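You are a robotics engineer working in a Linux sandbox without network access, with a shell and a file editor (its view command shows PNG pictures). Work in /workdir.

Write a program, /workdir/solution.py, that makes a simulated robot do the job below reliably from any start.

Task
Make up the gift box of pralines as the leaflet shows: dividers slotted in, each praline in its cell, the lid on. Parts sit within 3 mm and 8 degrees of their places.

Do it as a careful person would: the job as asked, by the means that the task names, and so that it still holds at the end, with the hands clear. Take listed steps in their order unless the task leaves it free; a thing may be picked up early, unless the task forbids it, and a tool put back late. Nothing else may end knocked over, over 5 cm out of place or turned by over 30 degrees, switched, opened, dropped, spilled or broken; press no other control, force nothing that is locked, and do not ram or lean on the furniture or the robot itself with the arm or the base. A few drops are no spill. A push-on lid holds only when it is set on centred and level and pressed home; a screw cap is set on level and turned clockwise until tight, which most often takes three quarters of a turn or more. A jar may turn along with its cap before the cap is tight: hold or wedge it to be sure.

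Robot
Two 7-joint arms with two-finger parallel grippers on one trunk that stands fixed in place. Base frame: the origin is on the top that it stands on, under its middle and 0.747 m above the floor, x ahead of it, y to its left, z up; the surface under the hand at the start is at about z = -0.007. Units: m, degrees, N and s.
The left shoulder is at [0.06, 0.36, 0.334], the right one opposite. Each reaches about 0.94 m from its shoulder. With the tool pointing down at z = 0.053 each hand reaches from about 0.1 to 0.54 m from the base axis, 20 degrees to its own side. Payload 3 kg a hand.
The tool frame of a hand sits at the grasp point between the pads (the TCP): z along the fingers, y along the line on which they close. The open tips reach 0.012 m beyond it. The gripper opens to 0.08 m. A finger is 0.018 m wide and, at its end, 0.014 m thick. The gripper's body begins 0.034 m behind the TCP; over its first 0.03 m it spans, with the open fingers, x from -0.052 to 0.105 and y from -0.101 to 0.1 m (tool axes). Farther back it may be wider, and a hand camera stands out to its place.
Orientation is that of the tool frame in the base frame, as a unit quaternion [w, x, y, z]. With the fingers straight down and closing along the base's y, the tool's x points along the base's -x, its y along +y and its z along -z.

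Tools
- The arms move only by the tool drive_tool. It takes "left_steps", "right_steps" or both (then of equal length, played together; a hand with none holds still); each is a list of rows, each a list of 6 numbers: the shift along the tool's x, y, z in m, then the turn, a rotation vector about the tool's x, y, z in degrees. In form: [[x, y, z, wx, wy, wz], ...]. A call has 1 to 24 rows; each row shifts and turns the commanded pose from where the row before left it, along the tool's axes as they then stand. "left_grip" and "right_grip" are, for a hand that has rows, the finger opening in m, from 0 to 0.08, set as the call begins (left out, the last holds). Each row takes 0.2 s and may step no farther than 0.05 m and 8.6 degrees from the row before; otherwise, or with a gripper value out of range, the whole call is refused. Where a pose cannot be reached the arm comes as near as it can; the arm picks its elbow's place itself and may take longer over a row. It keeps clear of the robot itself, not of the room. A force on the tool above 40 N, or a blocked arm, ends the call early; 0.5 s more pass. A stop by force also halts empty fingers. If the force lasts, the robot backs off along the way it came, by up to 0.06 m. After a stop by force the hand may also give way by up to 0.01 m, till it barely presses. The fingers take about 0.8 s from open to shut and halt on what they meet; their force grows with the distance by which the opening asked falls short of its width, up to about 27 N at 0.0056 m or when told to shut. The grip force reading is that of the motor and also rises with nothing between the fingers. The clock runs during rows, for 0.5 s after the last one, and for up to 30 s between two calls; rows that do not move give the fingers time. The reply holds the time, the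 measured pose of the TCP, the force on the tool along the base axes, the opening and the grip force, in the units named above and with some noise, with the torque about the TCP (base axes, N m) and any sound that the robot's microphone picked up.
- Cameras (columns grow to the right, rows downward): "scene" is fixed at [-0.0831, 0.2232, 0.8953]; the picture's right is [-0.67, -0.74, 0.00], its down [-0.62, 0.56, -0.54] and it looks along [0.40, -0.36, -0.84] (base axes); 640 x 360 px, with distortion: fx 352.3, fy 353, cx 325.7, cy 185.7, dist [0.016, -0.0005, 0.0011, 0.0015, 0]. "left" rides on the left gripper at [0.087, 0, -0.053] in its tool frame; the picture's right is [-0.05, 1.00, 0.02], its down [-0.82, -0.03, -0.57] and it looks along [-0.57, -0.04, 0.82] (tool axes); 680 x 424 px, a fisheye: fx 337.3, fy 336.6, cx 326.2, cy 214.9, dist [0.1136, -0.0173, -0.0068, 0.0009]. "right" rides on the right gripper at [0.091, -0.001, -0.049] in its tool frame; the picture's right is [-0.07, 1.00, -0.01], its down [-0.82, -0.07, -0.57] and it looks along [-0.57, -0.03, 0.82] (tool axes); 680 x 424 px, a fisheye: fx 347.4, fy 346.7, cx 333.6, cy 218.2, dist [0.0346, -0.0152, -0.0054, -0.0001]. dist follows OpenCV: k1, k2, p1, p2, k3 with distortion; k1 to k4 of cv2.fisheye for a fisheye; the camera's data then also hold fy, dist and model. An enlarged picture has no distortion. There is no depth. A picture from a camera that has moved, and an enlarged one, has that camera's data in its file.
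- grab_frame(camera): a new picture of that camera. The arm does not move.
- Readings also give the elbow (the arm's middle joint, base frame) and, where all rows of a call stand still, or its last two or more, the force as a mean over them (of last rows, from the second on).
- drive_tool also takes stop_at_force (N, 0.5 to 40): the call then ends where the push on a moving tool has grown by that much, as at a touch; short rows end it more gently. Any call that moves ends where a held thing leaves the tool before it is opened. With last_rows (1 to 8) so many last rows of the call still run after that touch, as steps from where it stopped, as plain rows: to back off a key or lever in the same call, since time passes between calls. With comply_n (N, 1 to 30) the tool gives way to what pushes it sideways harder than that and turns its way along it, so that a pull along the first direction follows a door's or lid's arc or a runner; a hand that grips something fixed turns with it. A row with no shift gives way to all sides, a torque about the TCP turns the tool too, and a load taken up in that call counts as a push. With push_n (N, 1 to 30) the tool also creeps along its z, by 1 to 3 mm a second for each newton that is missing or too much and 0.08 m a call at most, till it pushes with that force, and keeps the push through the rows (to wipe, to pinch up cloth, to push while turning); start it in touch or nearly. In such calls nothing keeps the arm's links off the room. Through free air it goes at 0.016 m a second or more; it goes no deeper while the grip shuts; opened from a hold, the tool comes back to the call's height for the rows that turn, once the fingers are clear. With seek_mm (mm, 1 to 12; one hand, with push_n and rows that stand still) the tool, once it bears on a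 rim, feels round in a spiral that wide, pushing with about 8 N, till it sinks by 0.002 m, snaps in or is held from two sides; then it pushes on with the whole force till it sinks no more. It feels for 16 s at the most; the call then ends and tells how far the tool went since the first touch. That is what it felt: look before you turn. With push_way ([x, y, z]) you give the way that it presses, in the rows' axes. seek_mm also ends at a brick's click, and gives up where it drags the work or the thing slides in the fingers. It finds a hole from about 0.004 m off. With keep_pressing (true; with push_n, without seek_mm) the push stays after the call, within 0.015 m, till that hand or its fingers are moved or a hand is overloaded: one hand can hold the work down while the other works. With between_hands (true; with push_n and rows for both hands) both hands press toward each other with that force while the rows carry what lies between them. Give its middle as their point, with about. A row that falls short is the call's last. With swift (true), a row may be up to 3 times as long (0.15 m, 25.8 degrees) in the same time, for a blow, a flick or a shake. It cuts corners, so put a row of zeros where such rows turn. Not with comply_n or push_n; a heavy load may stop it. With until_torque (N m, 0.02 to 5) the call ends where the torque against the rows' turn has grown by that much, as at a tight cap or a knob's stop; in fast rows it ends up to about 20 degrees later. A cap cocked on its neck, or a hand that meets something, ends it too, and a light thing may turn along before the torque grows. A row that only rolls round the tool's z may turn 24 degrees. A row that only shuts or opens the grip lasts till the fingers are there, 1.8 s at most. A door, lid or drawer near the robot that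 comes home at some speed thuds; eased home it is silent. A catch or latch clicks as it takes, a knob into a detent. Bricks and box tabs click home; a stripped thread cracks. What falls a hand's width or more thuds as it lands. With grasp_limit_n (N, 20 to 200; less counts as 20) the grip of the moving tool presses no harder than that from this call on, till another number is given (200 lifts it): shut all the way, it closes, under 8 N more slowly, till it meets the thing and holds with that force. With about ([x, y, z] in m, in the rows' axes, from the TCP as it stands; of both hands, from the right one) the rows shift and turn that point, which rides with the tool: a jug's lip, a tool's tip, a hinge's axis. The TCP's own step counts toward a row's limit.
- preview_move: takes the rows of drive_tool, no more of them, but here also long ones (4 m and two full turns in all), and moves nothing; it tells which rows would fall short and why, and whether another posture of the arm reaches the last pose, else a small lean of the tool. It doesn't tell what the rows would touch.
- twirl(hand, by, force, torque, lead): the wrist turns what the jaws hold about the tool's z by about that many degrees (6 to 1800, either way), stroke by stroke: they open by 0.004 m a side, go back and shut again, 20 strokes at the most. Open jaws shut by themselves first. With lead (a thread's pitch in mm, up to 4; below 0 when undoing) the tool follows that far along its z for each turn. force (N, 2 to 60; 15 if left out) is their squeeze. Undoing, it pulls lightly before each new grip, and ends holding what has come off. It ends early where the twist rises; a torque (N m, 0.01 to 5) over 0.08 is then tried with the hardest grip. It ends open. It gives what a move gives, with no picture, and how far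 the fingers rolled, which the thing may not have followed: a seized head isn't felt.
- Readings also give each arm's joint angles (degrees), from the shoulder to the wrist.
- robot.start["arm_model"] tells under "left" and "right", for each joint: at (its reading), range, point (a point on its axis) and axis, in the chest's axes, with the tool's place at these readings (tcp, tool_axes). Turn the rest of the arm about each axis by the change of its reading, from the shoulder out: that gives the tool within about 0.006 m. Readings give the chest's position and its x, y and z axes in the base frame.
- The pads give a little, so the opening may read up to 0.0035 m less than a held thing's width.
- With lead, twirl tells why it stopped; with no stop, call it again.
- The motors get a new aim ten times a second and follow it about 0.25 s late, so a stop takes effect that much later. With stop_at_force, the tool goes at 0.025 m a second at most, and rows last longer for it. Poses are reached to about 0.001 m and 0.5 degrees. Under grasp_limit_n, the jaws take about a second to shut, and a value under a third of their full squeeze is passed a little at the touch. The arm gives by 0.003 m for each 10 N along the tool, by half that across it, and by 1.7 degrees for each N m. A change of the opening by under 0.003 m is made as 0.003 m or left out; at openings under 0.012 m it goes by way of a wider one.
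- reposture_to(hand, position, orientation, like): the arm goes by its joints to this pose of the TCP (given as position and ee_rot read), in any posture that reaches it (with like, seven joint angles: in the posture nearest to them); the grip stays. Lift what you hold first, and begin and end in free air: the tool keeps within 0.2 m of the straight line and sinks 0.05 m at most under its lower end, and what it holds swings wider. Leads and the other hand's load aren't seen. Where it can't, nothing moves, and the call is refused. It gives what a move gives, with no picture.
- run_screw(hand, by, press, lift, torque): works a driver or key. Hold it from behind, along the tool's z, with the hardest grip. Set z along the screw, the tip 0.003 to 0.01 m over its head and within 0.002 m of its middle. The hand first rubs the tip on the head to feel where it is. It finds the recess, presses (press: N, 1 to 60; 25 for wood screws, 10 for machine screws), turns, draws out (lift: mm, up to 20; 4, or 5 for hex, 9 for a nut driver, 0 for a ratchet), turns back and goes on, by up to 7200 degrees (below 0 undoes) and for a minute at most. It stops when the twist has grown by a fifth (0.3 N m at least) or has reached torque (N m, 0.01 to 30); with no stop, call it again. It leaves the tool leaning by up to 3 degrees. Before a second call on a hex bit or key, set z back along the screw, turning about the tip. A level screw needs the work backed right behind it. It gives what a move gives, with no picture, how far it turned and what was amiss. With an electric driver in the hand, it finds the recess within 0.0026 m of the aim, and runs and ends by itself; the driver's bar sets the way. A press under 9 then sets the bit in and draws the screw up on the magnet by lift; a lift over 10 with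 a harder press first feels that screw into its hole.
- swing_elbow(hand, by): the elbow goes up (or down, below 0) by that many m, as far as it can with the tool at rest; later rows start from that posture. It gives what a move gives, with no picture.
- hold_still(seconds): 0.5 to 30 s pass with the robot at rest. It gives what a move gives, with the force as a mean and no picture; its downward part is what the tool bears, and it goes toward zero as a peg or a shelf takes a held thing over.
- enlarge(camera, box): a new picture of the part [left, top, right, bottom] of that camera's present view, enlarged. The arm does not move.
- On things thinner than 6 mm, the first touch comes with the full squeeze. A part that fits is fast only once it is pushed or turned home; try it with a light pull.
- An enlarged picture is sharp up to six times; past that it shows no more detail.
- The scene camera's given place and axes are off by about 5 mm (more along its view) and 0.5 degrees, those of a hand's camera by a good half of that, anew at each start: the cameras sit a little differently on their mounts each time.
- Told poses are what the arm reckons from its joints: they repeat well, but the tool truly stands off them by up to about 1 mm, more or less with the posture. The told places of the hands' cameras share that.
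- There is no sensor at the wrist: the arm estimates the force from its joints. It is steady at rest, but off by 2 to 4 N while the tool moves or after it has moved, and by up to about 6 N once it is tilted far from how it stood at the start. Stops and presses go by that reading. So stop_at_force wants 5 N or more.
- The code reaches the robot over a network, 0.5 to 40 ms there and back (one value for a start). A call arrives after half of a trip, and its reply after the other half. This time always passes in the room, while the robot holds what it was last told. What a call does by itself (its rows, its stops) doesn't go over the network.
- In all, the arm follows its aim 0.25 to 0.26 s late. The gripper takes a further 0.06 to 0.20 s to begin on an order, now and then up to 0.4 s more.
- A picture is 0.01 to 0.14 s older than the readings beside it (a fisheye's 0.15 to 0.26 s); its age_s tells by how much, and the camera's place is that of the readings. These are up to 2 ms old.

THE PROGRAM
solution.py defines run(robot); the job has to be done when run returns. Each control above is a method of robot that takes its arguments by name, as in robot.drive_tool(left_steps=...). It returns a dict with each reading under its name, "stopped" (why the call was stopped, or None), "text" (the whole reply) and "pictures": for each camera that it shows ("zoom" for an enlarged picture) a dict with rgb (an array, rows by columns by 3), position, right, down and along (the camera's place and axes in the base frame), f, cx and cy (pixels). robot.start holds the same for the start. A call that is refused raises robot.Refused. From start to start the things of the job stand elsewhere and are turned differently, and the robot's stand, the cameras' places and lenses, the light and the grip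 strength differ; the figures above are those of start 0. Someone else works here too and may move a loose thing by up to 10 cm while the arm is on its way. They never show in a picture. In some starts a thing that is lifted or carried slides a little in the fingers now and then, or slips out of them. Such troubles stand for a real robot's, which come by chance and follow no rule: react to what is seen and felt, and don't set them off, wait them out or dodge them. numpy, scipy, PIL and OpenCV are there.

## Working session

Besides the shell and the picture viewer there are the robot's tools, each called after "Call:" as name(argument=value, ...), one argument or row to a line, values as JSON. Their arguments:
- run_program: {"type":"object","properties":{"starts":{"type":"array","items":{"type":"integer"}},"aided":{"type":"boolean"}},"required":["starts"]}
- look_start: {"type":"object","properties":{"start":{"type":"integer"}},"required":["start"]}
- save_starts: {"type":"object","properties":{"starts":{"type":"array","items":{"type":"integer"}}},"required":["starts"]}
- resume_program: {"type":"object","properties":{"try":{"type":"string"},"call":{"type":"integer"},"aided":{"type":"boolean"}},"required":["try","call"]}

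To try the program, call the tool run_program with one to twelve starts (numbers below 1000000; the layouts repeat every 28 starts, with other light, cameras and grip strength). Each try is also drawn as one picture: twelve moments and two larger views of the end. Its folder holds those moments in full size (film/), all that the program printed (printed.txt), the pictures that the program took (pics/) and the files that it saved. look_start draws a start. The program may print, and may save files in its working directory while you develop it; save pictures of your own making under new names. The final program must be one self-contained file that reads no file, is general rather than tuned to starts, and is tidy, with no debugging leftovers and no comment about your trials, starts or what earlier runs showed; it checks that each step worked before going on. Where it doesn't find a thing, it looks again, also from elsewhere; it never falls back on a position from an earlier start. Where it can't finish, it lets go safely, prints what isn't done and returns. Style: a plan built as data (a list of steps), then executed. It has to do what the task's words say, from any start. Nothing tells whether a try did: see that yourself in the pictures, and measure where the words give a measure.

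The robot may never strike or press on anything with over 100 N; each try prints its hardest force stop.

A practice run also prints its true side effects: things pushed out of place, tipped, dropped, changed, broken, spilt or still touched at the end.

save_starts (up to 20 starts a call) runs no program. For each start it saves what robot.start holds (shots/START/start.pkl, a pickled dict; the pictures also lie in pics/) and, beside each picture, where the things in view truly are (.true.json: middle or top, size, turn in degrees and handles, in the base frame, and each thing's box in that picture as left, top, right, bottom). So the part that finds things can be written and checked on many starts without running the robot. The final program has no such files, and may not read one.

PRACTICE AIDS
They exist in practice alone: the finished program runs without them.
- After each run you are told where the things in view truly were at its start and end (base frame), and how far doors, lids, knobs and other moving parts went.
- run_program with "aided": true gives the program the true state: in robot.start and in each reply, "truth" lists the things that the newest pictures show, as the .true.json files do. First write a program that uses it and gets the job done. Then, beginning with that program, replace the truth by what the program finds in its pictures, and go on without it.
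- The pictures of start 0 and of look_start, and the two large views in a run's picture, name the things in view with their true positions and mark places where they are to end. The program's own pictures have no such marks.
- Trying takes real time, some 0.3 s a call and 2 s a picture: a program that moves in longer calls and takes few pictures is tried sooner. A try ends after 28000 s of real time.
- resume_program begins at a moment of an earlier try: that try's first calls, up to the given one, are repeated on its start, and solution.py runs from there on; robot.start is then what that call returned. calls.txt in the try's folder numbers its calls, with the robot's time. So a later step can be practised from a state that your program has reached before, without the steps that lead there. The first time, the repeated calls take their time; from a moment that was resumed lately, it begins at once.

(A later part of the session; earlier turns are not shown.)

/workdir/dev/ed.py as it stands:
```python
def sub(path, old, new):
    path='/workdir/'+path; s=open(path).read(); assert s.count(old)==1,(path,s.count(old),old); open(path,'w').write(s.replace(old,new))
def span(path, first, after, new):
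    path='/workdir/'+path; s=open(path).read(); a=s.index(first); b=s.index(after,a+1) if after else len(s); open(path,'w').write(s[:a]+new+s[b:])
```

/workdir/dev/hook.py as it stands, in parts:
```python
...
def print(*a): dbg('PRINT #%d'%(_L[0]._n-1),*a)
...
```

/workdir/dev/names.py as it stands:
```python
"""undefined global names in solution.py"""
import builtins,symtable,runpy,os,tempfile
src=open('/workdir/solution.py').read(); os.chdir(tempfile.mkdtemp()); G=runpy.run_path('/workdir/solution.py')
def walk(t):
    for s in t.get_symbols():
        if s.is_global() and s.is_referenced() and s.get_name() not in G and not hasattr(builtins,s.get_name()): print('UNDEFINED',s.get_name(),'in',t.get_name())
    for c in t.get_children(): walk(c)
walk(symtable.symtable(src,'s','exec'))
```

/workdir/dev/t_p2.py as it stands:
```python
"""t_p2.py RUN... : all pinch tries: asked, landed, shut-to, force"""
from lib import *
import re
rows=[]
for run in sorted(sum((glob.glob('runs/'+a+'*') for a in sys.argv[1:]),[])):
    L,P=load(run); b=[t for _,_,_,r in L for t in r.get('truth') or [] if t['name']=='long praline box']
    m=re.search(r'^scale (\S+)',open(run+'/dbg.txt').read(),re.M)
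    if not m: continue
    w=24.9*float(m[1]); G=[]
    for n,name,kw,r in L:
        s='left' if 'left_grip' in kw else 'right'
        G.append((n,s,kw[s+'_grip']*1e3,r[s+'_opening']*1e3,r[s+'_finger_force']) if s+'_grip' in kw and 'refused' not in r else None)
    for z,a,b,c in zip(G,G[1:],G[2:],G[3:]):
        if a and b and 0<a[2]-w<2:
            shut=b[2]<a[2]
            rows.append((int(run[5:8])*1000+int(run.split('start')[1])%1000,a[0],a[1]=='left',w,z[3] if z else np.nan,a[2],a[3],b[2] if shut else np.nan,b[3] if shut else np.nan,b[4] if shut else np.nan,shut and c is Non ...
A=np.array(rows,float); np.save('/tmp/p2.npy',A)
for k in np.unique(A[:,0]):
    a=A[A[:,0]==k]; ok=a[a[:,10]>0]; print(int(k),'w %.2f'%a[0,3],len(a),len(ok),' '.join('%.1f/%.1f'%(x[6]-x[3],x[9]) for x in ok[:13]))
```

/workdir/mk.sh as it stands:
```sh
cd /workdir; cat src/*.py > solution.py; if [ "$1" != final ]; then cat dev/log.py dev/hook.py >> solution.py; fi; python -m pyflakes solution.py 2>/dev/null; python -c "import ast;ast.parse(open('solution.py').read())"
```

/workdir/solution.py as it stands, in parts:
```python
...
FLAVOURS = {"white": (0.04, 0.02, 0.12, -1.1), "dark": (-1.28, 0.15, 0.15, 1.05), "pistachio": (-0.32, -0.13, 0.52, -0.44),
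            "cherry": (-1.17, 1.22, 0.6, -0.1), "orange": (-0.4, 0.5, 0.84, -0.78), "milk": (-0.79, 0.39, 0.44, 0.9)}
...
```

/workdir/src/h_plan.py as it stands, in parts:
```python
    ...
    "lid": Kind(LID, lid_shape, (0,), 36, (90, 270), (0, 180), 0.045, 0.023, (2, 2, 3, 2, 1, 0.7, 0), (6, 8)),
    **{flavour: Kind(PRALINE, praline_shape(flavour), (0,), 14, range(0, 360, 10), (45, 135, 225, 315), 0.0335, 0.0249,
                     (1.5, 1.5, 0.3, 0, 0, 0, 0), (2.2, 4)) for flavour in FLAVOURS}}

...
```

```bash
cd /workdir; python dev/t_p2.py 052 047 | cut -c1-140 | head -c 3600
```

```text
47197 w 24.60 18 15 0.6/2.3 0.6/2.3 0.6/3.3 0.6/2.2 0.2/4.4 0.9/2.8 0.2/18.4 0.9/1.8 0.6/2.5 0.9/2.5 0.9/2.4 0.6/2.5 0.6/3.0
47200 w 25.91 12 12 0.2/4.4 0.8/3.3 0.2/4.6 0.5/2.8 0.2/7.3 0.8/3.7 0.8/3.7 0.8/3.5 0.5/4.2 0.5/3.9 0.2/4.2 1.1/1.9
47203 w 25.05 12 12 0.9/2.2 0.4/2.8 0.9/2.3 0.2/2.9 1.1/3.1 0.9/3.1 0.9/1.6 0.6/2.7 0.4/2.8 0.6/2.6 0.4/3.5 0.4/3.2
47206 w 24.29 14 14 0.3/3.1 0.5/2.9 0.5/2.9 0.7/2.3 0.8/2.7 1.0/2.5 0.2/2.9 0.5/3.0 0.6/3.0 0.8/3.2 0.8/2.4 0.6/2.8 0.6/2.8
47209 w 24.20 12 12 0.6/2.9 1.2/2.1 0.8/3.0 0.6/3.1 0.6/4.4 0.8/3.6 0.8/2.3 0.6/3.2 0.5/3.7 0.6/3.9 0.5/3.0 0.5/3.1
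47211 w 24.98 13 13 1.2/2.9 0.8/2.7 1.2/2.1 0.7/3.1 0.7/3.3 0.8/4.0 1.0/3.9 1.2/2.7 0.3/3.4 0.3/3.6 0.5/3.1 0.3/3.5 0.7/3.3
47214 w 25.52 16 14 0.7/2.1 0.5/3.2 0.2/3.2 0.5/3.4 1.0/4.1 0.2/5.1 0.7/2.6 0.5/2.8 0.5/2.8 0.5/3.2 0.2/3.5 -0.0/3.5 0.2/2.9
47216 w 24.19 12 12 0.6/2.5 0.8/2.0 0.7/3.1 0.9/2.5 0.9/2.8 1.0/3.1 0.2/3.0 0.6/2.4 0.6/2.9 0.6/3.1 0.7/1.8 0.6/3.2
47220 w 25.89 14 12 0.3/2.3 0.3/1.8 0.5/2.6 0.3/2.4 0.5/3.4 0.9/2.4 0.1/2.3 0.5/2.4 0.5/2.3 0.5/2.2 0.3/2.0 0.5/2.4
47221 w 25.24 14 12 0.6/3.4 0.3/2.4 0.6/3.4 0.6/2.0 0.6/3.8 0.6/2.9 0.3/3.0 0.6/2.8 0.6/2.9 0.6/3.1 0.6/2.6 1.0/1.6
47222 w 25.03 12 12 0.8/2.1 0.8/2.3 0.7/2.5 0.7/2.7 0.7/3.5 1.0/2.5 1.2/1.8 1.0/1.8 0.8/2.0 0.7/1.9 0.5/2.4 0.5/2.3
47223 w 25.48 12 12 1.0/2.1 0.7/3.6 0.3/4.1 0.3/3.3 0.3/5.8 1.0/4.6 1.0/2.5 0.3/4.2 0.3/4.4 0.7/3.0 0.3/3.5 0.3/4.2
52242 w 25.61 12 12 1.3/1.7 0.7/2.4 1.3/1.5 0.7/3.3 1.3/3.3 1.3/3.2 1.3/2.0 1.0/2.1 0.7/3.3 0.7/2.4 1.3/2.1 0.7/2.5
52243 w 24.45 22 16 0.8/2.0 0.6/2.8 1.0/2.1 0.6/3.4 0.6/4.9 0.8/4.1 1.0/2.6 0.8/2.7 1.0/2.0 0.8/2.6 0.6/2.9 0.6/2.7 0.6/2.6
52244 w 24.22 22 12 1.2/2.2 0.9/2.0 0.6/3.4 0.9/2.6 0.6/4.8 0.9/5.3 1.2/2.6 0.9/2.0 1.5/1.5 0.9/2.1 0.6/2.9 1.5/1.8
52245 w 26.11 12 12 0.9/3.2 0.7/2.8 1.3/2.5 0.9/2.4 1.5/4.0 1.3/3.0 1.1/2.6 0.7/2.9 1.3/1.9 1.5/1.4 0.7/2.4 0.7/2.8
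52246 w 24.40 26 13 1.1/1.9 0.7/2.8 1.5/1.5 0.9/2.6 1.5/2.2 1.1/4.1 0.9/2.0 0.7/2.8 0.8/2.5 0.8/2.1 0.8/2.3 0.7/2.4 1.4/1.5
52247 w 25.86 17 13 1.1/2.3 0.7/2.6 1.5/1.9 1.0/2.6 0.7/4.7 1.0/4.1 1.1/2.3 0.8/3.2 0.7/3.3 0.5/3.0 0.5/2.2 1.3/1.9 0.8/4.6
52248 w 25.83 15 12 1.1/2.8 0.8/2.2 1.6/1.8 0.8/3.3 0.6/5.7 0.8/3.7 1.1/2.6 0.6/3.7 0.6/2.1 1.3/1.7 0.8/2.6 1.3/2.7
52249 w 25.28 18 12 1.1/1.9 1.1/2.4 1.5/1.4 1.1/2.0 1.5/2.6 0.7/4.3 1.1/2.1 0.7/2.7 0.7/2.4 1.1/1.9 1.1/1.9 1.5/1.4
52250 w 25.03 15 12 0.8/2.1 0.8/2.4 0.8/2.0 0.8/2.8 0.8/3.7 1.2/2.3 1.2/1.8 0.8/2.4 0.8/2.5 0.8/2.1 1.6/1.8 0.8/2.1
52251 w 25.52 17 12 1.0/2.7 0.9/2.1 1.4/1.9 0.9/2.3 1.4/3.2 0.9/5.9 1.2/2.1 0.9/2.2 0.7/2.6 0.7/2.7 1.2/2.3 0.7/3.1
52252 w 25.92 19 14 1.5/1.9 1.0/1.6 0.6/3.0 0.6/2.5 1.0/2.0 0.8/3.7 1.0/3.2 1.2/2.0 0.8/2.4 0.8/2.0 1.0/2.1 0.8/2.3 0.8/2.1
52253 w 24.59 20 12 1.4/2.2 0.5/3.3 1.4/2.1 0.9/2.5 0.5/5.7 0.9/4.0 0.7/2.9 0.9/2.6 0.7/3.5 0.7/3.4 0.5/3.9 0.5/3.8
```

```bash
cd /workdir/dev; python - <<'E'
from ed import *
sub('src/h_plan.py','''(45, 135, 225, 315), 0.0335, 0.0249,
                     (1.5, 1.5, 0.3, 0, 0, 0, 0), (2.2, 4)) for flavour in FLAVOURS}}''','''(45, 135, 225, 315), 0.0335,
                     0.0252 if flavour == "pistachio" else 0.0249, (1.5, 1.5, 0.3, 0, 0, 0, 0), (2.2, 4)) for flavour in FLAVOURS}}''')
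E
cd ..; grep -n "kind.width\|\.width" src/*.py; sh mk.sh final; python dev/names.py | grep -v "in top" | head; wc solution.py; cat dev/judge.py | head -50
```

```text
src/i_job.py:352:            hand.pinch(part.kind.width * self.scale)
src/i_job.py:360:        if all(abs(hand.opening - width) > 0.001 + 0.2 * width for width in (part.kind.width, *other_widths)):
 1728 11278 89513 solution.py
"""judge.py run : last true place of every part relative to the box (aided runs)"""
from lib import *
for run in sorted(glob.glob('runs/'+sys.argv[1]+'*')):
    L,P=load(run); last={}; s=None
    plan=items()
    for n,name,kw,r in L:
        tr=r.get('truth') or []
        b=[t for t in tr if 'praline box' in t['name']]
        if b: box=b[0]; s=max(box['size'])/.2612
        if not tr or s is None: continue
        B=flat(*box['centre'][:2],box['centre'][2]-box['size'][2]/2,box['yaw'])
        if not b and not any('lid' in t['name'] for t in tr): continue
        for t in tr:
            p=carry(inverse(B),t['centre'])
            for k,st in enumerate(plan):
                if st.name.split()[0] in t['name'] and t is not box and 'praline box' not in t['name'] and (b or st.name=='lid'):
                    d=p-np.array(st.seat[:3])*s-[0,0,t['size'][2]/2]
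                    if length(d[:2])<.019: last[k]=(n,d*1e3,t.get('tilt',0),(t['yaw']-box['yaw']+45)%90-45)
    print(run[5:],'scale %.3f'%s,[l.split()[1] for l in open(run+'/dbg.txt') if l.startswith('scale')],' '.join((plan[k].name[:2]+('%.1f'%length(last[k][1][:2])+('z%.0f'%last[k][1][2] if abs(last[k][1][2])>1.4 or k==18 else '')+('t%d'%last[k][2] if last[k][2] else '') if k in last else ':NONE')) for k in range(19)))
```

```bash
cd /workdir; cat src/a_geom.py src/b_shot.py src/c_track.py
```

```text
"""Make up the gift box of pralines: dividers slotted in, pralines in their cells, the lid on."""
import contextlib
import itertools
from collections import namedtuple

import cv2
import numpy as np
from scipy.linalg import block_diag
from scipy.optimize import linear_sum_assignment
from scipy.spatial.transform import Rotation

MM = 0.001


# ---------------------------------------------------------------- poses (4 x 4 matrices)

def dot(a, b):
    return np.einsum("...i,...i->...", a, b)


def length(v):
    return np.sqrt(dot(v, v))


def unit(v):
    return v / np.maximum(length(v), 1e-12)[..., None]


def spin(axis, degrees):
    a = np.radians(np.asarray(degrees, float))
    i, j = (axis + 1) % 3, (axis + 2) % 3
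    m = np.zeros(a.shape + (3, 3))
    m[..., axis, axis] = 1
    m[..., i, i] = m[..., j, j] = np.cos(a)
    m[..., j, i] = np.sin(a)
    m[..., i, j] = -np.sin(a)
    return m


def frame(place=(0, 0, 0), axes=np.eye(3)):
    pose = np.eye(4)
    pose[:3, :3], pose[:3, 3] = axes, place
    return pose


def flat(x, y, z, yaw=0.0):
    return frame((x, y, z), spin(2, yaw))


def turned(axis, degrees):
    return frame(axes=spin(axis, degrees))


def nudge(step):
    """The pose of a shift (m) and a rotation vector (degrees)."""
    return frame(step[:3], cv2.Rodrigues(np.radians(np.asarray(step[3:6], float)))[0])


def step_of(pose):
    return np.r_[pose[:3, 3], Rotation.from_matrix(pose[:3, :3]).as_rotvec(degrees=True)]


def inverse(pose):
    return frame(-pose[:3, :3].T @ pose[:3, 3], pose[:3, :3].T)


def carry(pose, points):
    return np.asarray(points) @ pose[:3, :3].T + pose[:3, 3]


def raised(pose, height):
    return frame((0, 0, height)) @ pose


def yaw_of(pose):
    return np.degrees(np.arctan2(pose[1, 0], pose[0, 0]))


def tilt_of(pose):
    return np.degrees(np.arccos(np.clip(pose[2, 2], -1, 1)))


def level(pose):
    return flat(*pose[:3, 3], yaw_of(pose))


def unrolled(pose):
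    """The pose with the same x axis whose y axis is level."""
    return level(pose) @ turned(1, -np.degrees(np.arcsin(np.clip(pose[2, 0], -1, 1))))


def apart(a, b):
    """Distance and angle between two poses."""
    step = step_of(inverse(a) @ b)
    return length(step[:3]), length(step[3:])


def differ(a, b, distance, angle):
    return np.greater(apart(a, b), (distance, angle)).any()


DOWN = turned(1, 180)


# ---------------------------------------------------------------- pictures

TONES = np.array([[0.33, 1.0, 0.5], [0.5, -1.0, 0.5], [0.17, 0.0, -1.0]], np.float32)
BRIGHT, RED, YELLOW = np.eye(3)
ANY = np.zeros(3)


def pierced(eye, points, blocks):
    """Which of the sight lines from the eye to the points pass through a block [low, high]."""
    hit = np.zeros(points.shape[:-1], bool)
    sight = points - eye
    limit = 1 - 0.6 * MM / length(sight)
    pace = 1 / np.where(sight == 0, 1e-12, sight)
    for low, high in blocks:
        a, b = (low - eye) * pace, (high - eye) * pace
        enter, leave = np.minimum(a, b).max(-1), np.maximum(a, b).min(-1)
        hit |= (enter < leave) & (leave > 0) & (enter < limit)
    return hit


def gripper_blocks(opening):
    finger = np.array([[[-11, -1, -8], [11, 16, 14]], [[-11, 5, -20], [11, 30, -4]],
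                       [[-13, 15, -36], [13, 48, -14]]]) * MM + [0, opening / 2, 0]
    return np.vstack([finger, finger * [1, -1, 1], np.array([[[-52, -101, -64], [34, 101, -32]]]) * MM])


def told_camera(picture):
    axes = np.column_stack([picture[k] for k in ("right", "down", "along")])
    return frame(picture["position"], Rotation.from_matrix(axes).as_matrix())


class Shot:
    """A picture as log brightness, redness and yellowness, with its camera and what blocks its view."""

    def __init__(self, picture, tool, mount, opening):
        self.camera = tool @ mount
        self.eye, self.tool, self.opening = self.camera[:3, 3], tool, opening
        self.focal = np.array([picture["f"], picture.get("fy", picture["f"])])
        self.middle = np.array([picture["cx"], picture["cy"]])
        self.fisheye = picture.get("dist")
        self.smooth = cv2.GaussianBlur(np.asarray(picture["rgb"], np.float32), (0, 0), 0.6)
        self.tones = np.log(self.smooth + 25) @ TONES
        self.screens = [(tool, gripper_blocks(opening))]

    def pixels(self, points):
        local = carry(inverse(self.camera), points)
        if self.fisheye is None:
            return local[..., :2] / np.maximum(local[..., 2:], 1e-3) * self.focal + self.middle
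        angle = np.minimum(np.arctan2(length(local[..., :2]), local[..., 2]), 1.5)
        bent = angle * np.polyval([*self.fisheye[::-1], 1], angle ** 2)
        return unit(local[..., :2]) * bent[..., None] * self.focal + self.middle

    def sample(self, pixels, image=None):
        image = self.tones if image is None else image
        grid = pixels.astype(np.float32).reshape(len(pixels), -1, 2)
        values = cv2.remap(image, grid, None, cv2.INTER_CUBIC, borderMode=cv2.BORDER_REPLICATE)
        return values.reshape(pixels.shape[:-1] + image.shape[2:])

    def colour(self, points):
        """The tones at some points, against the white of the fingers."""
        fingers = [(8.85 * MM, side * (self.opening / 2 + y * MM), z * MM)
                   for side in (1, -1) for y, z in ((12, -4), (12, 0), (12, 4), (14, -9), (18, -14))]
        return np.subtract(*(np.median(self.sample(self.pixels(some)), 0) for some in (points, carry(self.tool, fingers))))

    def sees(self, points, screens=()):
        pixels = self.pixels(points)
        seen = ((pixels > 3) & (pixels < np.array(self.tones.shape[1::-1]) - 4)).all(-1)
        seen &= unit(points - self.eye) @ self.camera[:3, 2] > 0.55
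        for pose, blocks in [*self.screens, *screens]:
            back = inverse(pose)
            seen[seen] = ~pierced(carry(back, self.eye), carry(back, points[seen]), blocks)
        return seen

    def plan(self, low, high, z, pitch):
        """The picture laid on a level plane: its points, their tones and which of them are seen."""
        x, y = np.meshgrid(np.arange(low[0], high[0], pitch), np.arange(low[1], high[1], pitch))
        points = np.stack([x, y, np.full_like(x, z)], -1)
        spread = 0.35 * pitch * self.focal[0] / max(self.eye[2] - z, 0.05)
        return points, self.sample(self.pixels(points), cv2.GaussianBlur(self.tones, (0, 0), spread)), self.sees(points)


# ---------------------------------------------------------------- fitting shapes to pictures
# A shape is a function of the eye's place that gives short pieces of edge, one a row: the piece's
# middle, its run, and the tone that is greater on its left as the eye sees it.

Fit = namedtuple("Fit", "pose scale score share")


def edges(corners, tone, closed=False, pitch=4 * MM):
    corners = np.asarray(corners, float)
    pieces = []
    for a, b in zip(corners, np.roll(corners, -1, 0) if closed else corners[1:]):
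        count = max(1, round(length(b - a) / pitch))
        middles = a + np.outer((np.arange(count) + 0.5) / count, b - a)
        pieces.append(np.hstack([middles, np.tile(np.r_[(b - a) / count, tone], (count, 1))]))
    return np.vstack(pieces)


def outline(eye, corners, tone, pitch=4 * MM):
    """The outline of a convex body, with the body on its left."""
    along = unit(corners.mean(0) - eye)
    right = unit(np.cross(along, [0.31, 0.95, 0.02]))
    sight = corners - eye
    view = np.column_stack([sight @ right, sight @ np.cross(along, right)]) / np.maximum(sight @ along, MM)[:, None]
    order = cv2.convexHull(1000 * view.astype(np.float32), clockwise=True, returnPoints=False)[:, 0]
    return edges(corners[order], tone, True, pitch)


def rectangle(x, y, z):
    return np.array([[x, y, z], [-x, y, z], [-x, -y, z], [x, -y, z]])


def corners_of(block):
    return np.array(list(itertools.product(*np.transpose(block))))


def unhidden(eye, pieces, blocks):
    return pieces[~pierced(eye, pieces[:, :3], blocks)]


def moved(shape, pose):
    """A shape that lies at a pose in another frame."""
    def pieces_at(eye):
        pieces = shape(carry(inverse(pose), eye))
        return np.hstack([carry(pose, pieces[:, :3]), pieces[:, 3:6] @ pose[:3, :3].T, pieces[:, 6:]])
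    return pieces_at


def toned(steps, tones):
    """How far steps in tone go the expected way; where none is expected, any way counts."""
    return np.where(tones.any(-1), dot(steps, tones), 0.7 * length(steps))


class Trace:
    """Pieces of edge as a shot shows them, in pixels, and how they flow as their shape moves."""

    def __init__(self, shot, pieces, placed):
        points, self.shot, self.tones = pieces[:, :3], shot, pieces[:, 6:].astype(np.float32)
        self.middles = shot.pixels(placed(points))
        self.runs = 10 * (shot.pixels(placed(points + 0.1 * pieces[:, 3:6])) - self.middles)
        self.normals = unit(self.runs[:, ::-1] * [1, -1])
        self.flow = 100 * np.stack([shot.pixels(placed(points, 0.01 * e)) - self.middles for e in np.eye(7)], 1)
        self.span = np.sqrt(dot(self.flow, self.flow).sum(1).mean())

    def merits(self, moves, spread):
        """How well each move lays the pieces on edges, in a picture blurred to suit the moves' spread."""
        some = np.random.default_rng(0).permutation(len(self.middles))[:200]
        width = max(0.8, 0.12 * spread * self.span)
        soft = cv2.GaussianBlur(self.shot.tones, (0, 0), 0.7 * width)
        places = self.middles[some] + np.tensordot(moves, self.flow[some], (1, 1))
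        left, right = (cv2.remap(soft, np.float32(places + k * self.normals[some]), None, cv2.INTER_LINEAR, borderMode=cv2.BORDER_REPLICATE)
                       for k in (width, -width))
        step = toned(left - right, self.tones[some])
        return (step / (np.abs(step) + 0.15)).mean(1)

    def profiles(self, reach=10):
        """Across each piece: its flow, the edge strength (0 but at its peaks) and the peaks' offsets."""
        across = np.arange(-reach - 2, reach + 3)
        grid = self.middles[:, None] + across[:, None] * self.normals[:, None]
        colour = sum(self.shot.sample(grid + k * self.runs[:, None], self.shot.smooth) for k in (-0.375, -0.125, 0.125, 0.375)) / 4
        slope = ((colour[:, 2:] - colour[:, :-2]) / (cv2.GaussianBlur(colour, (17, 1), 4)[:, 1:-1] + 25)) @ TONES
        step = toned(slope, self.tones[:, None])
        before, here, after = step[:, :-2], step[:, 1:-1], step[:, 2:]
        peak = (here > before) & (here >= after) & (here > 0)
        offsets = across[2:-2] + np.where(peak, 0.5 * (after - before) / np.maximum(2 * here - before - after, 1e-6), 0)
        return dot(self.flow, self.normals[:, None]), np.where(peak, here ** 2 / (here ** 2 + 0.05 ** 2), 0), offsets


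def likeliest_move(traces):
    """A narrowing random search for the move, in standard deviations, that lays most pieces on edges."""
    dice = np.random.default_rng(0)
    best, spread = np.zeros((1, 7)), 1.3
    while spread * max(trace.span for trace in traces) > 1.5:
        moves = np.vstack([best, best[dice.integers(len(best), size=1200)] + spread * dice.normal(size=(1200, 7))])
        merit = np.mean([trace.merits(moves, spread) for trace in traces], 0) - 0.001 * dot(moves, moves)
        best, spread = moves[np.argsort(-merit)[:25]], 0.62 * spread
    return best[0]


def track(shots, shape, pose, scale, slack, screens=()):
    """Fit a shape near a pose; slack is the doubt in its shift (mm), its turn (degrees) and its scale."""
    slack, move = np.multiply(slack, [MM, MM, MM, 1, 1, 1, 1]), np.zeros(7)

    def placed(points, more=0):
        step = (move + more) * slack
        return carry(pose @ nudge(step), points * scale * (1 + step[6]))

    for stage in range(3):
        drawn = [shape(carry(inverse(pose @ nudge(move * slack)), shot.eye) / scale) for shot in shots]
        seen = [pieces[shot.sees(placed(pieces[:, :3]), screens)] for shot, pieces in zip(shots, drawn)]
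        traces = [Trace(shot, pieces, placed) for shot, pieces in zip(shots, seen) if len(pieces) > 7]
        if not traces:
            return Fit(pose, scale, 0.0, 0.0)
        if stage == 0:
            move = likeliest_move(traces)
            continue
        rates, strength, offsets = map(np.concatenate, zip(*(trace.profiles() for trace in traces)))
        change = np.zeros(7)
        for width in (3.0, 2.5, 2.0, 1.5, 1.2, 1.2)[stage - 1:]:
            support = strength * np.exp(-0.5 * ((offsets - (rates @ change)[:, None]) / width) ** 2)
            weights, found = support.max(1), offsets[np.arange(len(rates)), support.argmax(1)]
            stiffness = rates.T @ (0.3 * weights[:, None] * rates) + np.eye(7)
            change = np.linalg.solve(stiffness, rates.T @ (0.3 * weights * found) - move)
        move = move + change
    return Fit(pose @ nudge(move * slack), scale * (1 + move[6] * slack[6]), weights.mean(), len(rates) / sum(map(len, drawn)))


def search(shot, stencil, z, around, span, yaws):
    """Likely level poses of a thing from its top view: stencil lists (x0, x1, y0, y1, yellowness) in mm."""
    pitch, half = 3 * MM, 56
    points, tones, seen = shot.plan(np.subtract(around[:2], span + half * pitch), np.add(around[:2], span + half * pitch), z, pitch)
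    if seen.sum() < 500:
        return []
    seen = seen.astype(np.float32)
    image = (tones[..., 2] - np.median(tones[seen > 0, 2])) * seen
    y, x = np.mgrid[-3 * half:3 * half + 1, -3 * half:3 * half + 1]
    drawn = np.zeros(x.shape + (2,), np.float32)
    for x0, x1, y0, y1, value in stencil:
        drawn[(x >= x0) & (x <= x1) & (y >= y0) & (y <= y1)] = value, 1
    drawn = cv2.GaussianBlur(drawn, (0, 0), 2.5)

    def summed(a, b):
        return cv2.matchTemplate(a, np.ascontiguousarray(b), cv2.TM_CCORR)

    found = []
    for yaw in yaws:
        copy = cv2.warpAffine(drawn, cv2.getRotationMatrix2D((3 * half, 3 * half), -yaw, 1), x.shape)[::3, ::3]
        pattern, area = copy[..., 0], copy[..., 1]
        count = np.maximum(summed(seen, area), 1)
        a, b = summed(image, area) / count, summed(seen, pattern) / count
        spread = np.abs(summed(image ** 2, area) / count - a * a) * np.abs(summed(seen, pattern ** 2) / count - b * b)
        likeness = (summed(image, pattern) / count - a * b) / np.sqrt(spread + 0.0005) * (count / area.sum()) ** 0.3
        _, merit, _, (column, row) = cv2.minMaxLoc(likeness)
        found.append((merit, *points[row + half, column + half, :2], yaw))
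    return sorted(found, reverse=True)
```

Call:
run_program(
  starts=[254,255,256,257,258,259,260,261,262,263,264,265],
)

```text
start 254: the program ran to its end; ended at 698 s after 578 calls; force stops 0; side effects: none; picture: runs/060_start254/film.png
truly, at the start (base frame, m): long praline box middle [0.284, 0.081, -0.001], turned -164.0 degrees; long gold divider middle [0.324, 0.409, 0.005], turned -135.0 degrees; short gold divider middle [0.327, 0.512, 0.005], turned -135.0 degrees; short gold divider middle [0.301, 0.485, 0.005], turned -135.0 degrees; short gold divider middle [0.274, 0.458, 0.005], turned -135.0 degrees; short gold divider middle [0.248, 0.432, 0.005], turned -135.0 degrees; short gold divider middle [0.221, 0.405, 0.005], turned -135.0 degrees; dark praline middle [0.163, -0.106, 0.007], turned 110.0 degrees; white praline middle [0.282, -0.228, 0.007], turned -154.0 degrees; cherry praline middle [0.144, -0.141, 0.007], turned -87.0 degrees; pistachio praline middle [0.286, -0.134, 0.007], turned -104.0 degrees; milk praline middle [0.228, -0.254, 0.007], turned -133.0 degrees; orange praline middle [0.228, -0.202, 0.007], turned 58.0 degrees; dark praline middle [0.224, -0.15, 0.007], turned -31.0 degrees; white praline middle [0.213, -0.081, 0.007], turned -150.0 degrees; pistachio praline middle [0.152, -0.193, 0.007], turned 98.0 degrees
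truly, at the end (base frame, m): long praline box middle [0.283, 0.091, -0.001], turned -164.0 degrees; blue box lid middle [0.283, 0.092, 0.021], turned -164.0 degrees; divider rack middle [0.287, 0.445, -0.003], turned -135.0 degrees; steel praline tray middle [0.215, -0.17, -0.006], turned -83.0 degrees; praline box leaflet middle [0.535, -0.16, 0.115], turned -94.0 degrees

start 255: the program ran to its end; ended at 743 s after 600 calls; force stops 0; side effects: none; picture: runs/060_start255/film.png
truly, at the start (base frame, m): long praline box middle [0.264, -0.167, 0.002], turned 92.0 degrees; long gold divider middle [0.227, 0.182, 0.008], turned -73.0 degrees; short gold divider middle [0.134, 0.237, 0.008], turned -73.0 degrees; short gold divider middle [0.145, 0.199, 0.008], turned -73.0 degrees; short gold divider middle [0.156, 0.161, 0.008], turned -73.0 degrees; short gold divider middle [0.167, 0.123, 0.008], turned -73.0 degrees; short gold divider middle [0.179, 0.085, 0.008], turned -73.0 degrees; dark praline middle [0.438, -0.534, 0.01], turned 77.0 degrees; white praline middle [0.381, -0.411, 0.01], turned 16.0 degrees; cherry praline middle [0.374, -0.509, 0.01], turned 168.0 degrees; pistachio praline middle [0.323, -0.445, 0.01], turned -180.0 degrees; milk praline middle [0.432, -0.376, 0.01], turned 89.0 degrees; orange praline middle [0.388, -0.368, 0.01], turned -101.0 degrees; dark praline middle [0.394, -0.558, 0.01], turned -66.0 degrees; white praline middle [0.459, -0.456, 0.01], turned -95.0 degrees; cherry praline middle [0.338, -0.382, 0.01], turned 134.0 degrees
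truly, at the end (base frame, m): long praline box middle [0.258, -0.169, 0.002], turned 91.0 degrees; blue box lid middle [0.258, -0.169, 0.025], turned 91.0 degrees; divider rack middle [0.187, 0.129, -0.001], turned -74.0 degrees; steel praline tray middle [0.396, -0.445, -0.003], turned -55.0 degrees; praline box leaflet middle [0.601, -0.163, 0.117], turned -84.0 degrees
Setback with the white: the white slipped out.
Setback with the lid: the lid is not where it was.

start 256: the program ran to its end; ended at 803 s after 642 calls; force stops 0; side effects: none; picture: runs/060_start256/film.png
truly, at the start (base frame, m): long praline box middle [0.279, 0.125, 0.008], turned -122.0 degrees; long gold divider middle [0.309, 0.434, 0.014], turned -87.0 degrees; short gold divider middle [0.231, 0.509, 0.014], turned -87.0 degrees; short gold divider middle [0.233, 0.47, 0.014], turned -87.0 degrees; short gold divider middle [0.235, 0.43, 0.014], turned -87.0 degrees; short gold divider middle [0.237, 0.391, 0.014], turned -87.0 degrees; short gold divider middle [0.239, 0.351, 0.014], turned -87.0 degrees; dark praline middle [0.311, -0.113, 0.017], turned -60.0 degrees; white praline middle [0.149, -0.143, 0.017], turned -121.0 degrees; cherry praline middle [0.219, -0.154, 0.017], turned 118.0 degrees; pistachio praline middle [0.282, -0.228, 0.017], turned 172.0 degrees; milk praline middle [0.185, -0.25, 0.017], turned -67.0 degrees; orange praline middle [0.272, -0.174, 0.017], turned 15.0 degrees; dark praline middle [0.195, -0.192, 0.017], turned 65.0 degrees; white praline middle [0.138, -0.26, 0.017], turned -72.0 degrees; cherry praline middle [0.237, -0.298, 0.017], turned 141.0 degrees
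truly, at the end (base frame, m): long praline box middle [0.273, 0.124, 0.008], turned -123.0 degrees; blue box lid middle [0.273, 0.124, 0.031], turned -123.0 degrees; divider rack middle [0.255, 0.431, 0.006], turned -87.0 degrees; steel praline tray middle [0.238, -0.166, 0.004], turned -103.0 degrees; praline box leaflet middle [0.579, -0.105, 0.13], turned -90.0 degrees

start 257: the program ran to its end; ended at 733 s after 590 calls; force stops 0; side effects: none; picture: runs/060_start257/film.png
truly, at the start (base frame, m): long praline box middle [0.308, -0.118, 0.003], turned -137.0 degrees; long gold divider middle [0.233, 0.187, 0.009], turned -57.0 degrees; short gold divider middle [0.126, 0.213, 0.008], turned -57.0 degrees; short gold divider middle [0.148, 0.179, 0.008], turned -57.0 degrees; short gold divider middle [0.17, 0.146, 0.008], turned -57.0 degrees; short gold divider middle [0.192, 0.113, 0.008], turned -57.0 degrees; short gold divider middle [0.214, 0.079, 0.008], turned -57.0 degrees; dark praline middle [0.33, -0.42, 0.011], turned 135.0 degrees; white praline middle [0.418, -0.506, 0.011], turned 94.0 degrees; cherry praline middle [0.427, -0.37, 0.011], turned 163.0 degrees; pistachio praline middle [0.394, -0.296, 0.011], turned -20.0 degrees; milk praline middle [0.363, -0.5, 0.011], turned -117.0 degrees; orange praline middle [0.482, -0.361, 0.011], turned 34.0 degrees; dark praline middle [0.46, -0.307, 0.011], turned -51.0 degrees; white praline middle [0.469, -0.469, 0.011], turned -34.0 degrees; cherry praline middle [0.402, -0.413, 0.011], turned 53.0 degrees
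truly, at the end (base frame, m): long praline box middle [0.314, -0.121, 0.003], turned -137.0 degrees; blue box lid middle [0.314, -0.121, 0.026], turned 43.0 degrees; divider rack middle [0.205, 0.125, 0.0], turned -54.0 degrees; steel praline tray middle [0.412, -0.403, -0.003], turned -87.0 degrees; praline box leaflet middle [0.639, -0.159, 0.121], turned -77.0 degrees

start 258: the program ran to its end; ended at 799 s after 621 calls; force stops 0; side effects: none; picture: runs/060_start258/film.png
truly, at the start (base frame, m): long praline box middle [0.209, -0.135, 0.0], turned 39.0 degrees; long gold divider middle [0.282, 0.173, 0.006], turned -69.0 degrees; short gold divider middle [0.187, 0.22, 0.006], turned -69.0 degrees; short gold divider middle [0.201, 0.184, 0.006], turned -69.0 degrees; short gold divider middle [0.214, 0.147, 0.006], turned -69.0 degrees; short gold divider middle [0.228, 0.111, 0.006], turned -69.0 degrees; short gold divider middle [0.242, 0.075, 0.006], turned -69.0 degrees; dark praline middle [0.219, -0.329, 0.008], turned -5.0 degrees; white praline middle [0.216, -0.489, 0.008], turned -84.0 degrees; cherry praline middle [0.273, -0.407, 0.008], turned 158.0 degrees; pistachio praline middle [0.335, -0.492, 0.008], turned 21.0 degrees; milk praline middle [0.32, -0.297, 0.008], turned -148.0 degrees; orange praline middle [0.293, -0.474, 0.008], turned -157.0 degrees; dark praline middle [0.347, -0.369, 0.008], turned -5.0 degrees; white praline middle [0.221, -0.428, 0.008], turned 143.0 degrees; cherry praline middle [0.221, -0.373, 0.008], turned 149.0 degrees
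truly, at the end (base frame, m): long praline box middle [0.233, -0.124, 0.0], turned 39.0 degrees; blue box lid middle [0.233, -0.124, 0.023], turned -141.0 degrees; divider rack middle [0.238, 0.136, -0.002], turned -67.0 degrees; steel praline tray middle [0.286, -0.399, -0.005], turned -85.0 degrees

start 259: the program ran to its end; ended at 697 s after 574 calls; force stops 0; side effects: none; picture: runs/060_start259/film.png
truly, at the start (base frame, m): long praline box middle [0.28, -0.081, 0.003], turned 157.0 degrees; long gold divider middle [0.324, 0.149, 0.009], turned -91.0 degrees; short gold divider middle [0.253, 0.226, 0.009], turned -91.0 degrees; short gold divider middle [0.252, 0.188, 0.009], turned -91.0 degrees; short gold divider middle [0.252, 0.15, 0.009], turned -91.0 degrees; short gold divider middle [0.251, 0.112, 0.009], turned -91.0 degrees; short gold divider middle [0.251, 0.073, 0.009], turned -91.0 degrees; dark praline middle [0.318, -0.54, 0.012], turned 168.0 degrees; white praline middle [0.418, -0.506, 0.012], turned -13.0 degrees; cherry praline middle [0.331, -0.386, 0.012], turned -98.0 degrees; pistachio praline middle [0.404, -0.372, 0.012], turned 60.0 degrees; milk praline middle [0.302, -0.34, 0.012], turned -104.0 degrees; orange praline middle [0.246, -0.353, 0.012], turned -125.0 degrees; dark praline middle [0.36, -0.309, 0.012], turned 20.0 degrees; white praline middle [0.347, -0.434, 0.012], turned 7.0 degrees; cherry praline middle [0.392, -0.433, 0.012], turned 53.0 degrees
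truly, at the end (base frame, m): long praline box middle [0.281, -0.085, 0.003], turned 156.0 degrees; blue box lid middle [0.281, -0.084, 0.026], turned 156.0 degrees; steel praline tray middle [0.348, -0.423, -0.001], turned -70.0 degrees; praline box leaflet middle [0.625, -0.217, 0.118], turned -100.0 degrees; divider rack middle [0.271, 0.149, 0.001], turned -91.0 degrees

start 260: the program ran to its end; ended at 853 s after 669 calls; force stops 0; side effects: none; picture: runs/060_start260/film.png
truly, at the start (base frame, m): long praline box middle [0.174, 0.151, 0.001], turned -10.0 degrees; long gold divider middle [0.319, 0.376, 0.006], turned -90.0 degrees; short gold divider middle [0.246, 0.455, 0.006], turned -90.0 degrees; short gold divider middle [0.246, 0.416, 0.006], turned -90.0 degrees; short gold divider middle [0.246, 0.377, 0.006], turned -90.0 degrees; short gold divider middle [0.245, 0.338, 0.006], turned -90.0 degrees; short gold divider middle [0.245, 0.298, 0.006], turned -90.0 degrees; dark praline middle [0.35, -0.006, 0.009], turned 7.0 degrees; white praline middle [0.332, -0.197, 0.009], turned -11.0 degrees; cherry praline middle [0.399, -0.176, 0.009], turned -3.0 degrees; pistachio praline middle [0.375, -0.05, 0.009], turned 59.0 degrees; milk praline middle [0.287, -0.184, 0.009], turned -119.0 degrees; orange praline middle [0.241, -0.016, 0.009], turned 39.0 degrees; dark praline middle [0.385, -0.096, 0.009], turned -79.0 degrees; white praline middle [0.299, 0.008, 0.009], turned 145.0 degrees; cherry praline middle [0.261, -0.094, 0.009], turned 142.0 degrees
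truly, at the end (base frame, m): long praline box middle [0.175, 0.159, 0.001], turned -11.0 degrees; long gold divider middle [0.175, 0.159, 0.002], turned -11.0 degrees; short gold divider middle [0.255, 0.144, 0.002], turned 169.0 degrees; short gold divider middle [0.215, 0.151, 0.002], turned 169.0 degrees; short gold divider middle [0.175, 0.159, 0.002], turned 170.0 degrees; short gold divider middle [0.134, 0.167, 0.002], turned 170.0 degrees; short gold divider middle [0.094, 0.174, 0.002], turned 169.0 degrees; dark praline middle [0.07, 0.158, 0.009], turned -138.0 degrees; white praline middle [0.24, 0.167, 0.009], turned -6.0 degrees; cherry praline middle [0.149, 0.141, 0.009], turned 63.0 degrees; pistachio praline middle [0.191, 0.135, 0.009], turned 84.0 degrees; milk praline middle [0.118, 0.19, 0.009], turned -175.0 degrees; orange praline middle [0.272, 0.12, 0.009], turned 33.0 degrees; dark praline middle [0.278, 0.16, 0.009], turned -15.0 degrees; white praline middle [0.11, 0.151, 0.009], turned 180.0 degrees; cherry praline middle [0.199, 0.175, 0.009], turned 96.0 degrees
Setback with the cherry: stopped in row 4 (right hand): the held thing left the tool; the commanded pose is now the measured one.

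start 261: the program ran to its end; ended at 622 s after 527 calls; force stops 0; side effects: none; picture: runs/060_start261/film.png
truly, at the start (base frame, m): long praline box middle [0.282, 0.018, 0.002], turned -170.0 degrees; long gold divider middle [0.328, 0.24, 0.007], turned -84.0 degrees; short gold divider middle [0.249, 0.31, 0.007], turned -84.0 degrees; short gold divider middle [0.253, 0.272, 0.007], turned -84.0 degrees; short gold divider middle [0.256, 0.233, 0.007], turned -84.0 degrees; short gold divider middle [0.26, 0.195, 0.007], turned -84.0 degrees; short gold divider middle [0.264, 0.157, 0.007], turned -84.0 degrees; dark praline middle [0.234, -0.144, 0.01], turned 165.0 degrees; white praline middle [0.344, -0.272, 0.01], turned 165.0 degrees; cherry praline middle [0.245, -0.328, 0.01], turned -41.0 degrees; pistachio praline middle [0.343, -0.324, 0.01], turned -162.0 degrees; milk praline middle [0.288, -0.32, 0.01], turned 61.0 degrees; orange praline middle [0.242, -0.277, 0.01], turned 104.0 degrees; dark praline middle [0.335, -0.147, 0.01], turned 96.0 degrees; white praline middle [0.283, -0.256, 0.01], turned 32.0 degrees; cherry praline middle [0.321, -0.231, 0.01], turned 16.0 degrees
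truly, at the end (base frame, m): long praline box middle [0.279, 0.021, 0.002], turned -170.0 degrees; blue box lid middle [0.279, 0.021, 0.024], turned -170.0 degrees; divider rack middle [0.276, 0.235, -0.001], turned -85.0 degrees; steel praline tray middle [0.282, -0.254, -0.003], turned -88.0 degrees; praline box leaflet middle [0.615, -0.218, 0.131], turned -89.0 degrees
Setback with the cherry: the cherry slipped out.

start 262: the program ran to its end; ended at 872 s after 703 calls; force stops 0; side effects: none; picture: runs/060_start262/film.png
truly, at the start (base frame, m): long praline box middle [0.268, 0.12, -0.001], turned -74.0 degrees; long gold divider middle [0.311, 0.505, 0.005], turned -67.0 degrees; short gold divider middle [0.218, 0.547, 0.005], turned -67.0 degrees; short gold divider middle [0.233, 0.512, 0.005], turned -67.0 degrees; short gold divider middle [0.247, 0.478, 0.005], turned -67.0 degrees; short gold divider middle [0.261, 0.444, 0.005], turned -67.0 degrees; short gold divider middle [0.275, 0.409, 0.005], turned -67.0 degrees; dark praline middle [0.286, -0.161, 0.008], turned -15.0 degrees; white praline middle [0.308, -0.102, 0.008], turned -54.0 degrees; cherry praline middle [0.213, -0.189, 0.008], turned -82.0 degrees; pistachio praline middle [0.245, -0.271, 0.008], turned -128.0 degrees; milk praline middle [0.249, -0.141, 0.008], turned -166.0 degrees; orange praline middle [0.166, -0.147, 0.008], turned -70.0 degrees; dark praline middle [0.172, -0.065, 0.008], turned -155.0 degrees; white praline middle [0.24, -0.088, 0.008], turned -120.0 degrees; cherry praline middle [0.149, -0.251, 0.008], turned 171.0 degrees
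truly, at the end (base frame, m): long praline box middle [0.265, 0.114, -0.001], turned -75.0 degrees; long gold divider middle [0.265, 0.113, 0.001], turned 105.0 degrees; short gold divider middle [0.254, 0.151, 0.001], turned -74.0 degrees; short gold divider middle [0.264, 0.113, 0.001], turned -74.0 degrees; short gold divider middle [0.275, 0.076, 0.001], turned -75.0 degrees; short gold divider middle [0.244, 0.189, 0.001], turned -75.0 degrees; short gold divider middle [0.286, 0.038, 0.001], turned -74.0 degrees; dark praline middle [0.31, 0.024, 0.007], turned -5.0 degrees; white praline middle [0.231, 0.165, 0.007], turned 46.0 degrees; cherry praline middle [0.241, 0.127, 0.007], turned -122.0 degrees; pistachio praline middle [0.25, 0.09, 0.007], turned 97.0 degrees; milk praline middle [0.262, 0.053, 0.007], turned -155.0 degrees; orange praline middle [0.257, 0.213, 0.007], turned -119.0 degrees; dark praline middle [0.219, 0.204, 0.007], turned 141.0 degrees; white praline middle [0.299, 0.064, 0.007], turned -104.0 degrees; cherry praline middle [0.288, 0.1, 0.007], turned 101.0 degrees
Setback with the dark: the dark is not where it was.

start 263: the program ran to its end; ended at 745 s after 601 calls; force stops 0; side effects: none; picture: runs/060_start263/film.png
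truly, at the start (base frame, m): long praline box middle [0.298, 0.142, 0.007], turned -21.0 degrees; long gold divider middle [0.345, 0.361, 0.013], turned -136.0 degrees; short gold divider middle [0.35, 0.465, 0.013], turned -136.0 degrees; short gold divider middle [0.323, 0.438, 0.013], turned -136.0 degrees; short gold divider middle [0.296, 0.412, 0.013], turned -136.0 degrees; short gold divider middle [0.269, 0.386, 0.013], turned -136.0 degrees; short gold divider middle [0.242, 0.36, 0.013], turned -136.0 degrees; dark praline middle [0.308, -0.151, 0.016], turned 152.0 degrees; white praline middle [0.282, -0.269, 0.016], turned 76.0 degrees; cherry praline middle [0.368, -0.24, 0.016], turned 91.0 degrees; pistachio praline middle [0.341, -0.105, 0.016], turned -37.0 degrees; milk praline middle [0.38, -0.278, 0.016], turned -105.0 degrees; orange praline middle [0.383, -0.088, 0.016], turned -60.0 degrees; dark praline middle [0.432, -0.187, 0.016], turned 31.0 degrees; white praline middle [0.432, -0.278, 0.016], turned 173.0 degrees; cherry praline middle [0.411, -0.221, 0.016], turned -64.0 degrees
truly, at the end (base frame, m): long praline box middle [0.304, 0.147, 0.007], turned -22.0 degrees; long gold divider middle [0.304, 0.147, 0.009], turned 158.0 degrees; blue box lid middle [0.303, 0.147, 0.029], turned 158.0 degrees; divider rack middle [0.308, 0.398, 0.005], turned -136.0 degrees; steel praline tray middle [0.373, -0.197, 0.003], turned -99.0 degrees; praline box leaflet middle [0.642, -0.046, 0.141], turned -102.0 degrees
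Setback with the dark: the dark is not where it was.

start 264: the program ran to its end; ended at 821 s after 696 calls; force stops 0; side effects: none; picture: runs/060_start264/film.png
truly, at the start (base frame, m): long praline box middle [0.276, 0.016, 0.007], turned 20.0 degrees; long gold divider middle [0.345, 0.243, 0.013], turned -95.0 degrees; short gold divider middle [0.28, 0.324, 0.013], turned -95.0 degrees; short gold divider middle [0.277, 0.286, 0.013], turned -95.0 degrees; short gold divider middle [0.274, 0.248, 0.013], turned -95.0 degrees; short gold divider middle [0.271, 0.211, 0.013], turned -95.0 degrees; short gold divider middle [0.268, 0.173, 0.013], turned -95.0 degrees; dark praline middle [0.333, -0.308, 0.015], turned -132.0 degrees; white praline middle [0.41, -0.279, 0.015], turned 2.0 degrees; cherry praline middle [0.368, -0.358, 0.015], turned 9.0 degrees; pistachio praline middle [0.313, -0.236, 0.015], turned 79.0 degrees; milk praline middle [0.368, -0.25, 0.015], turned -53.0 degrees; orange praline middle [0.402, -0.319, 0.015], turned -12.0 degrees; dark praline middle [0.428, -0.369, 0.015], turned 69.0 degrees; white praline middle [0.313, -0.191, 0.015], turned -140.0 degrees; cherry praline middle [0.29, -0.304, 0.015], turned -18.0 degrees
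truly, at the end (base frame, m): long praline box middle [0.277, 0.013, 0.007], turned 21.0 degrees; long gold divider middle [0.276, 0.013, 0.009], turned -159.0 degrees; short gold divider middle [0.277, 0.014, 0.009], turned 21.0 degrees; short gold divider middle [0.314, 0.027, 0.009], turned 21.0 degrees; short gold divider middle [0.24, -0.001, 0.009], turned 21.0 degrees; short gold divider middle [0.351, 0.041, 0.009], turned -160.0 degrees; short gold divider middle [0.202, -0.014, 0.009], turned 20.0 degrees; dark praline middle [0.191, -0.04, 0.015], turned -176.0 degrees; white praline middle [0.326, 0.053, 0.015], turned 18.0 degrees; cherry praline middle [0.289, 0.038, 0.015], turned 75.0 degrees; pistachio praline middle [0.303, 0.001, 0.015], turned 71.0 degrees; milk praline middle [0.34, 0.015, 0.015], turned -48.0 degrees; orange praline middle [0.178, -0.004, 0.015], turned 44.0 degrees; dark praline middle [0.364, 0.066, 0.015], turned 146.0 degrees; white praline middle [0.229, -0.027, 0.015], turned -133.0 degrees; cherry praline middle [0.266, -0.013, 0.015], turned 38.0 degrees
Setback with the milk: the milk is not where it was.
Setback with the lid: stopped (left hand): the held thing left the tool; the commanded pose is now the measured one.

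start 265: the simulator could not run this start; take another
```

```bash
cd /workdir; ls runs/060_start260 runs/060_start260/film; ls runs/060_start260/pics | tail -5; ls runs/060_start265 2>&1 | head; for s in 254 255 256 257 258 259 260 261 262 263 264; do echo "$s: $(cat runs/060_start$s/printed.txt | cut -c1-200 | tr '\n' '|')"; done | head -c 2500; python -c "
from PIL import Image; print(Image.open('runs/060_start260/film.png').size)"
```

```text
runs/060_start260:
calls.txt
film
film.png
pics
printed.txt
solution.py

runs/060_start260/film:
00_0s.png
01_44s.png
02_78s.png
03_103s.png
04_146s.png
05_211s.png
06_293s.png
07_403s.png
08_555s.png
09_649s.png
10_758s.png
11_853s.png
712_right.png
714_right.json
714_right.png
723_right.json
723_right.png
ls: cannot access 'runs/060_start265': No such file or directory
254: 
255: Setback with the white: the white slipped out.|Setback with the lid: the lid is not where it was.|
256: 
257: 
258: 
259: 
260: Setback with the cherry: stopped in row 4 (right hand): the held thing left the tool; the commanded pose is now the measured one.|
261: Setback with the cherry: the cherry slipped out.|
262: Setback with the dark: the dark is not where it was.|
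263: Setback with the dark: the dark is not where it was.|
264: Setback with the milk: the milk is not where it was.|Setback with the lid: stopped (left hand): the held thing left the tool; the commanded pose is now the measured one.|
(1280, 1000)
```

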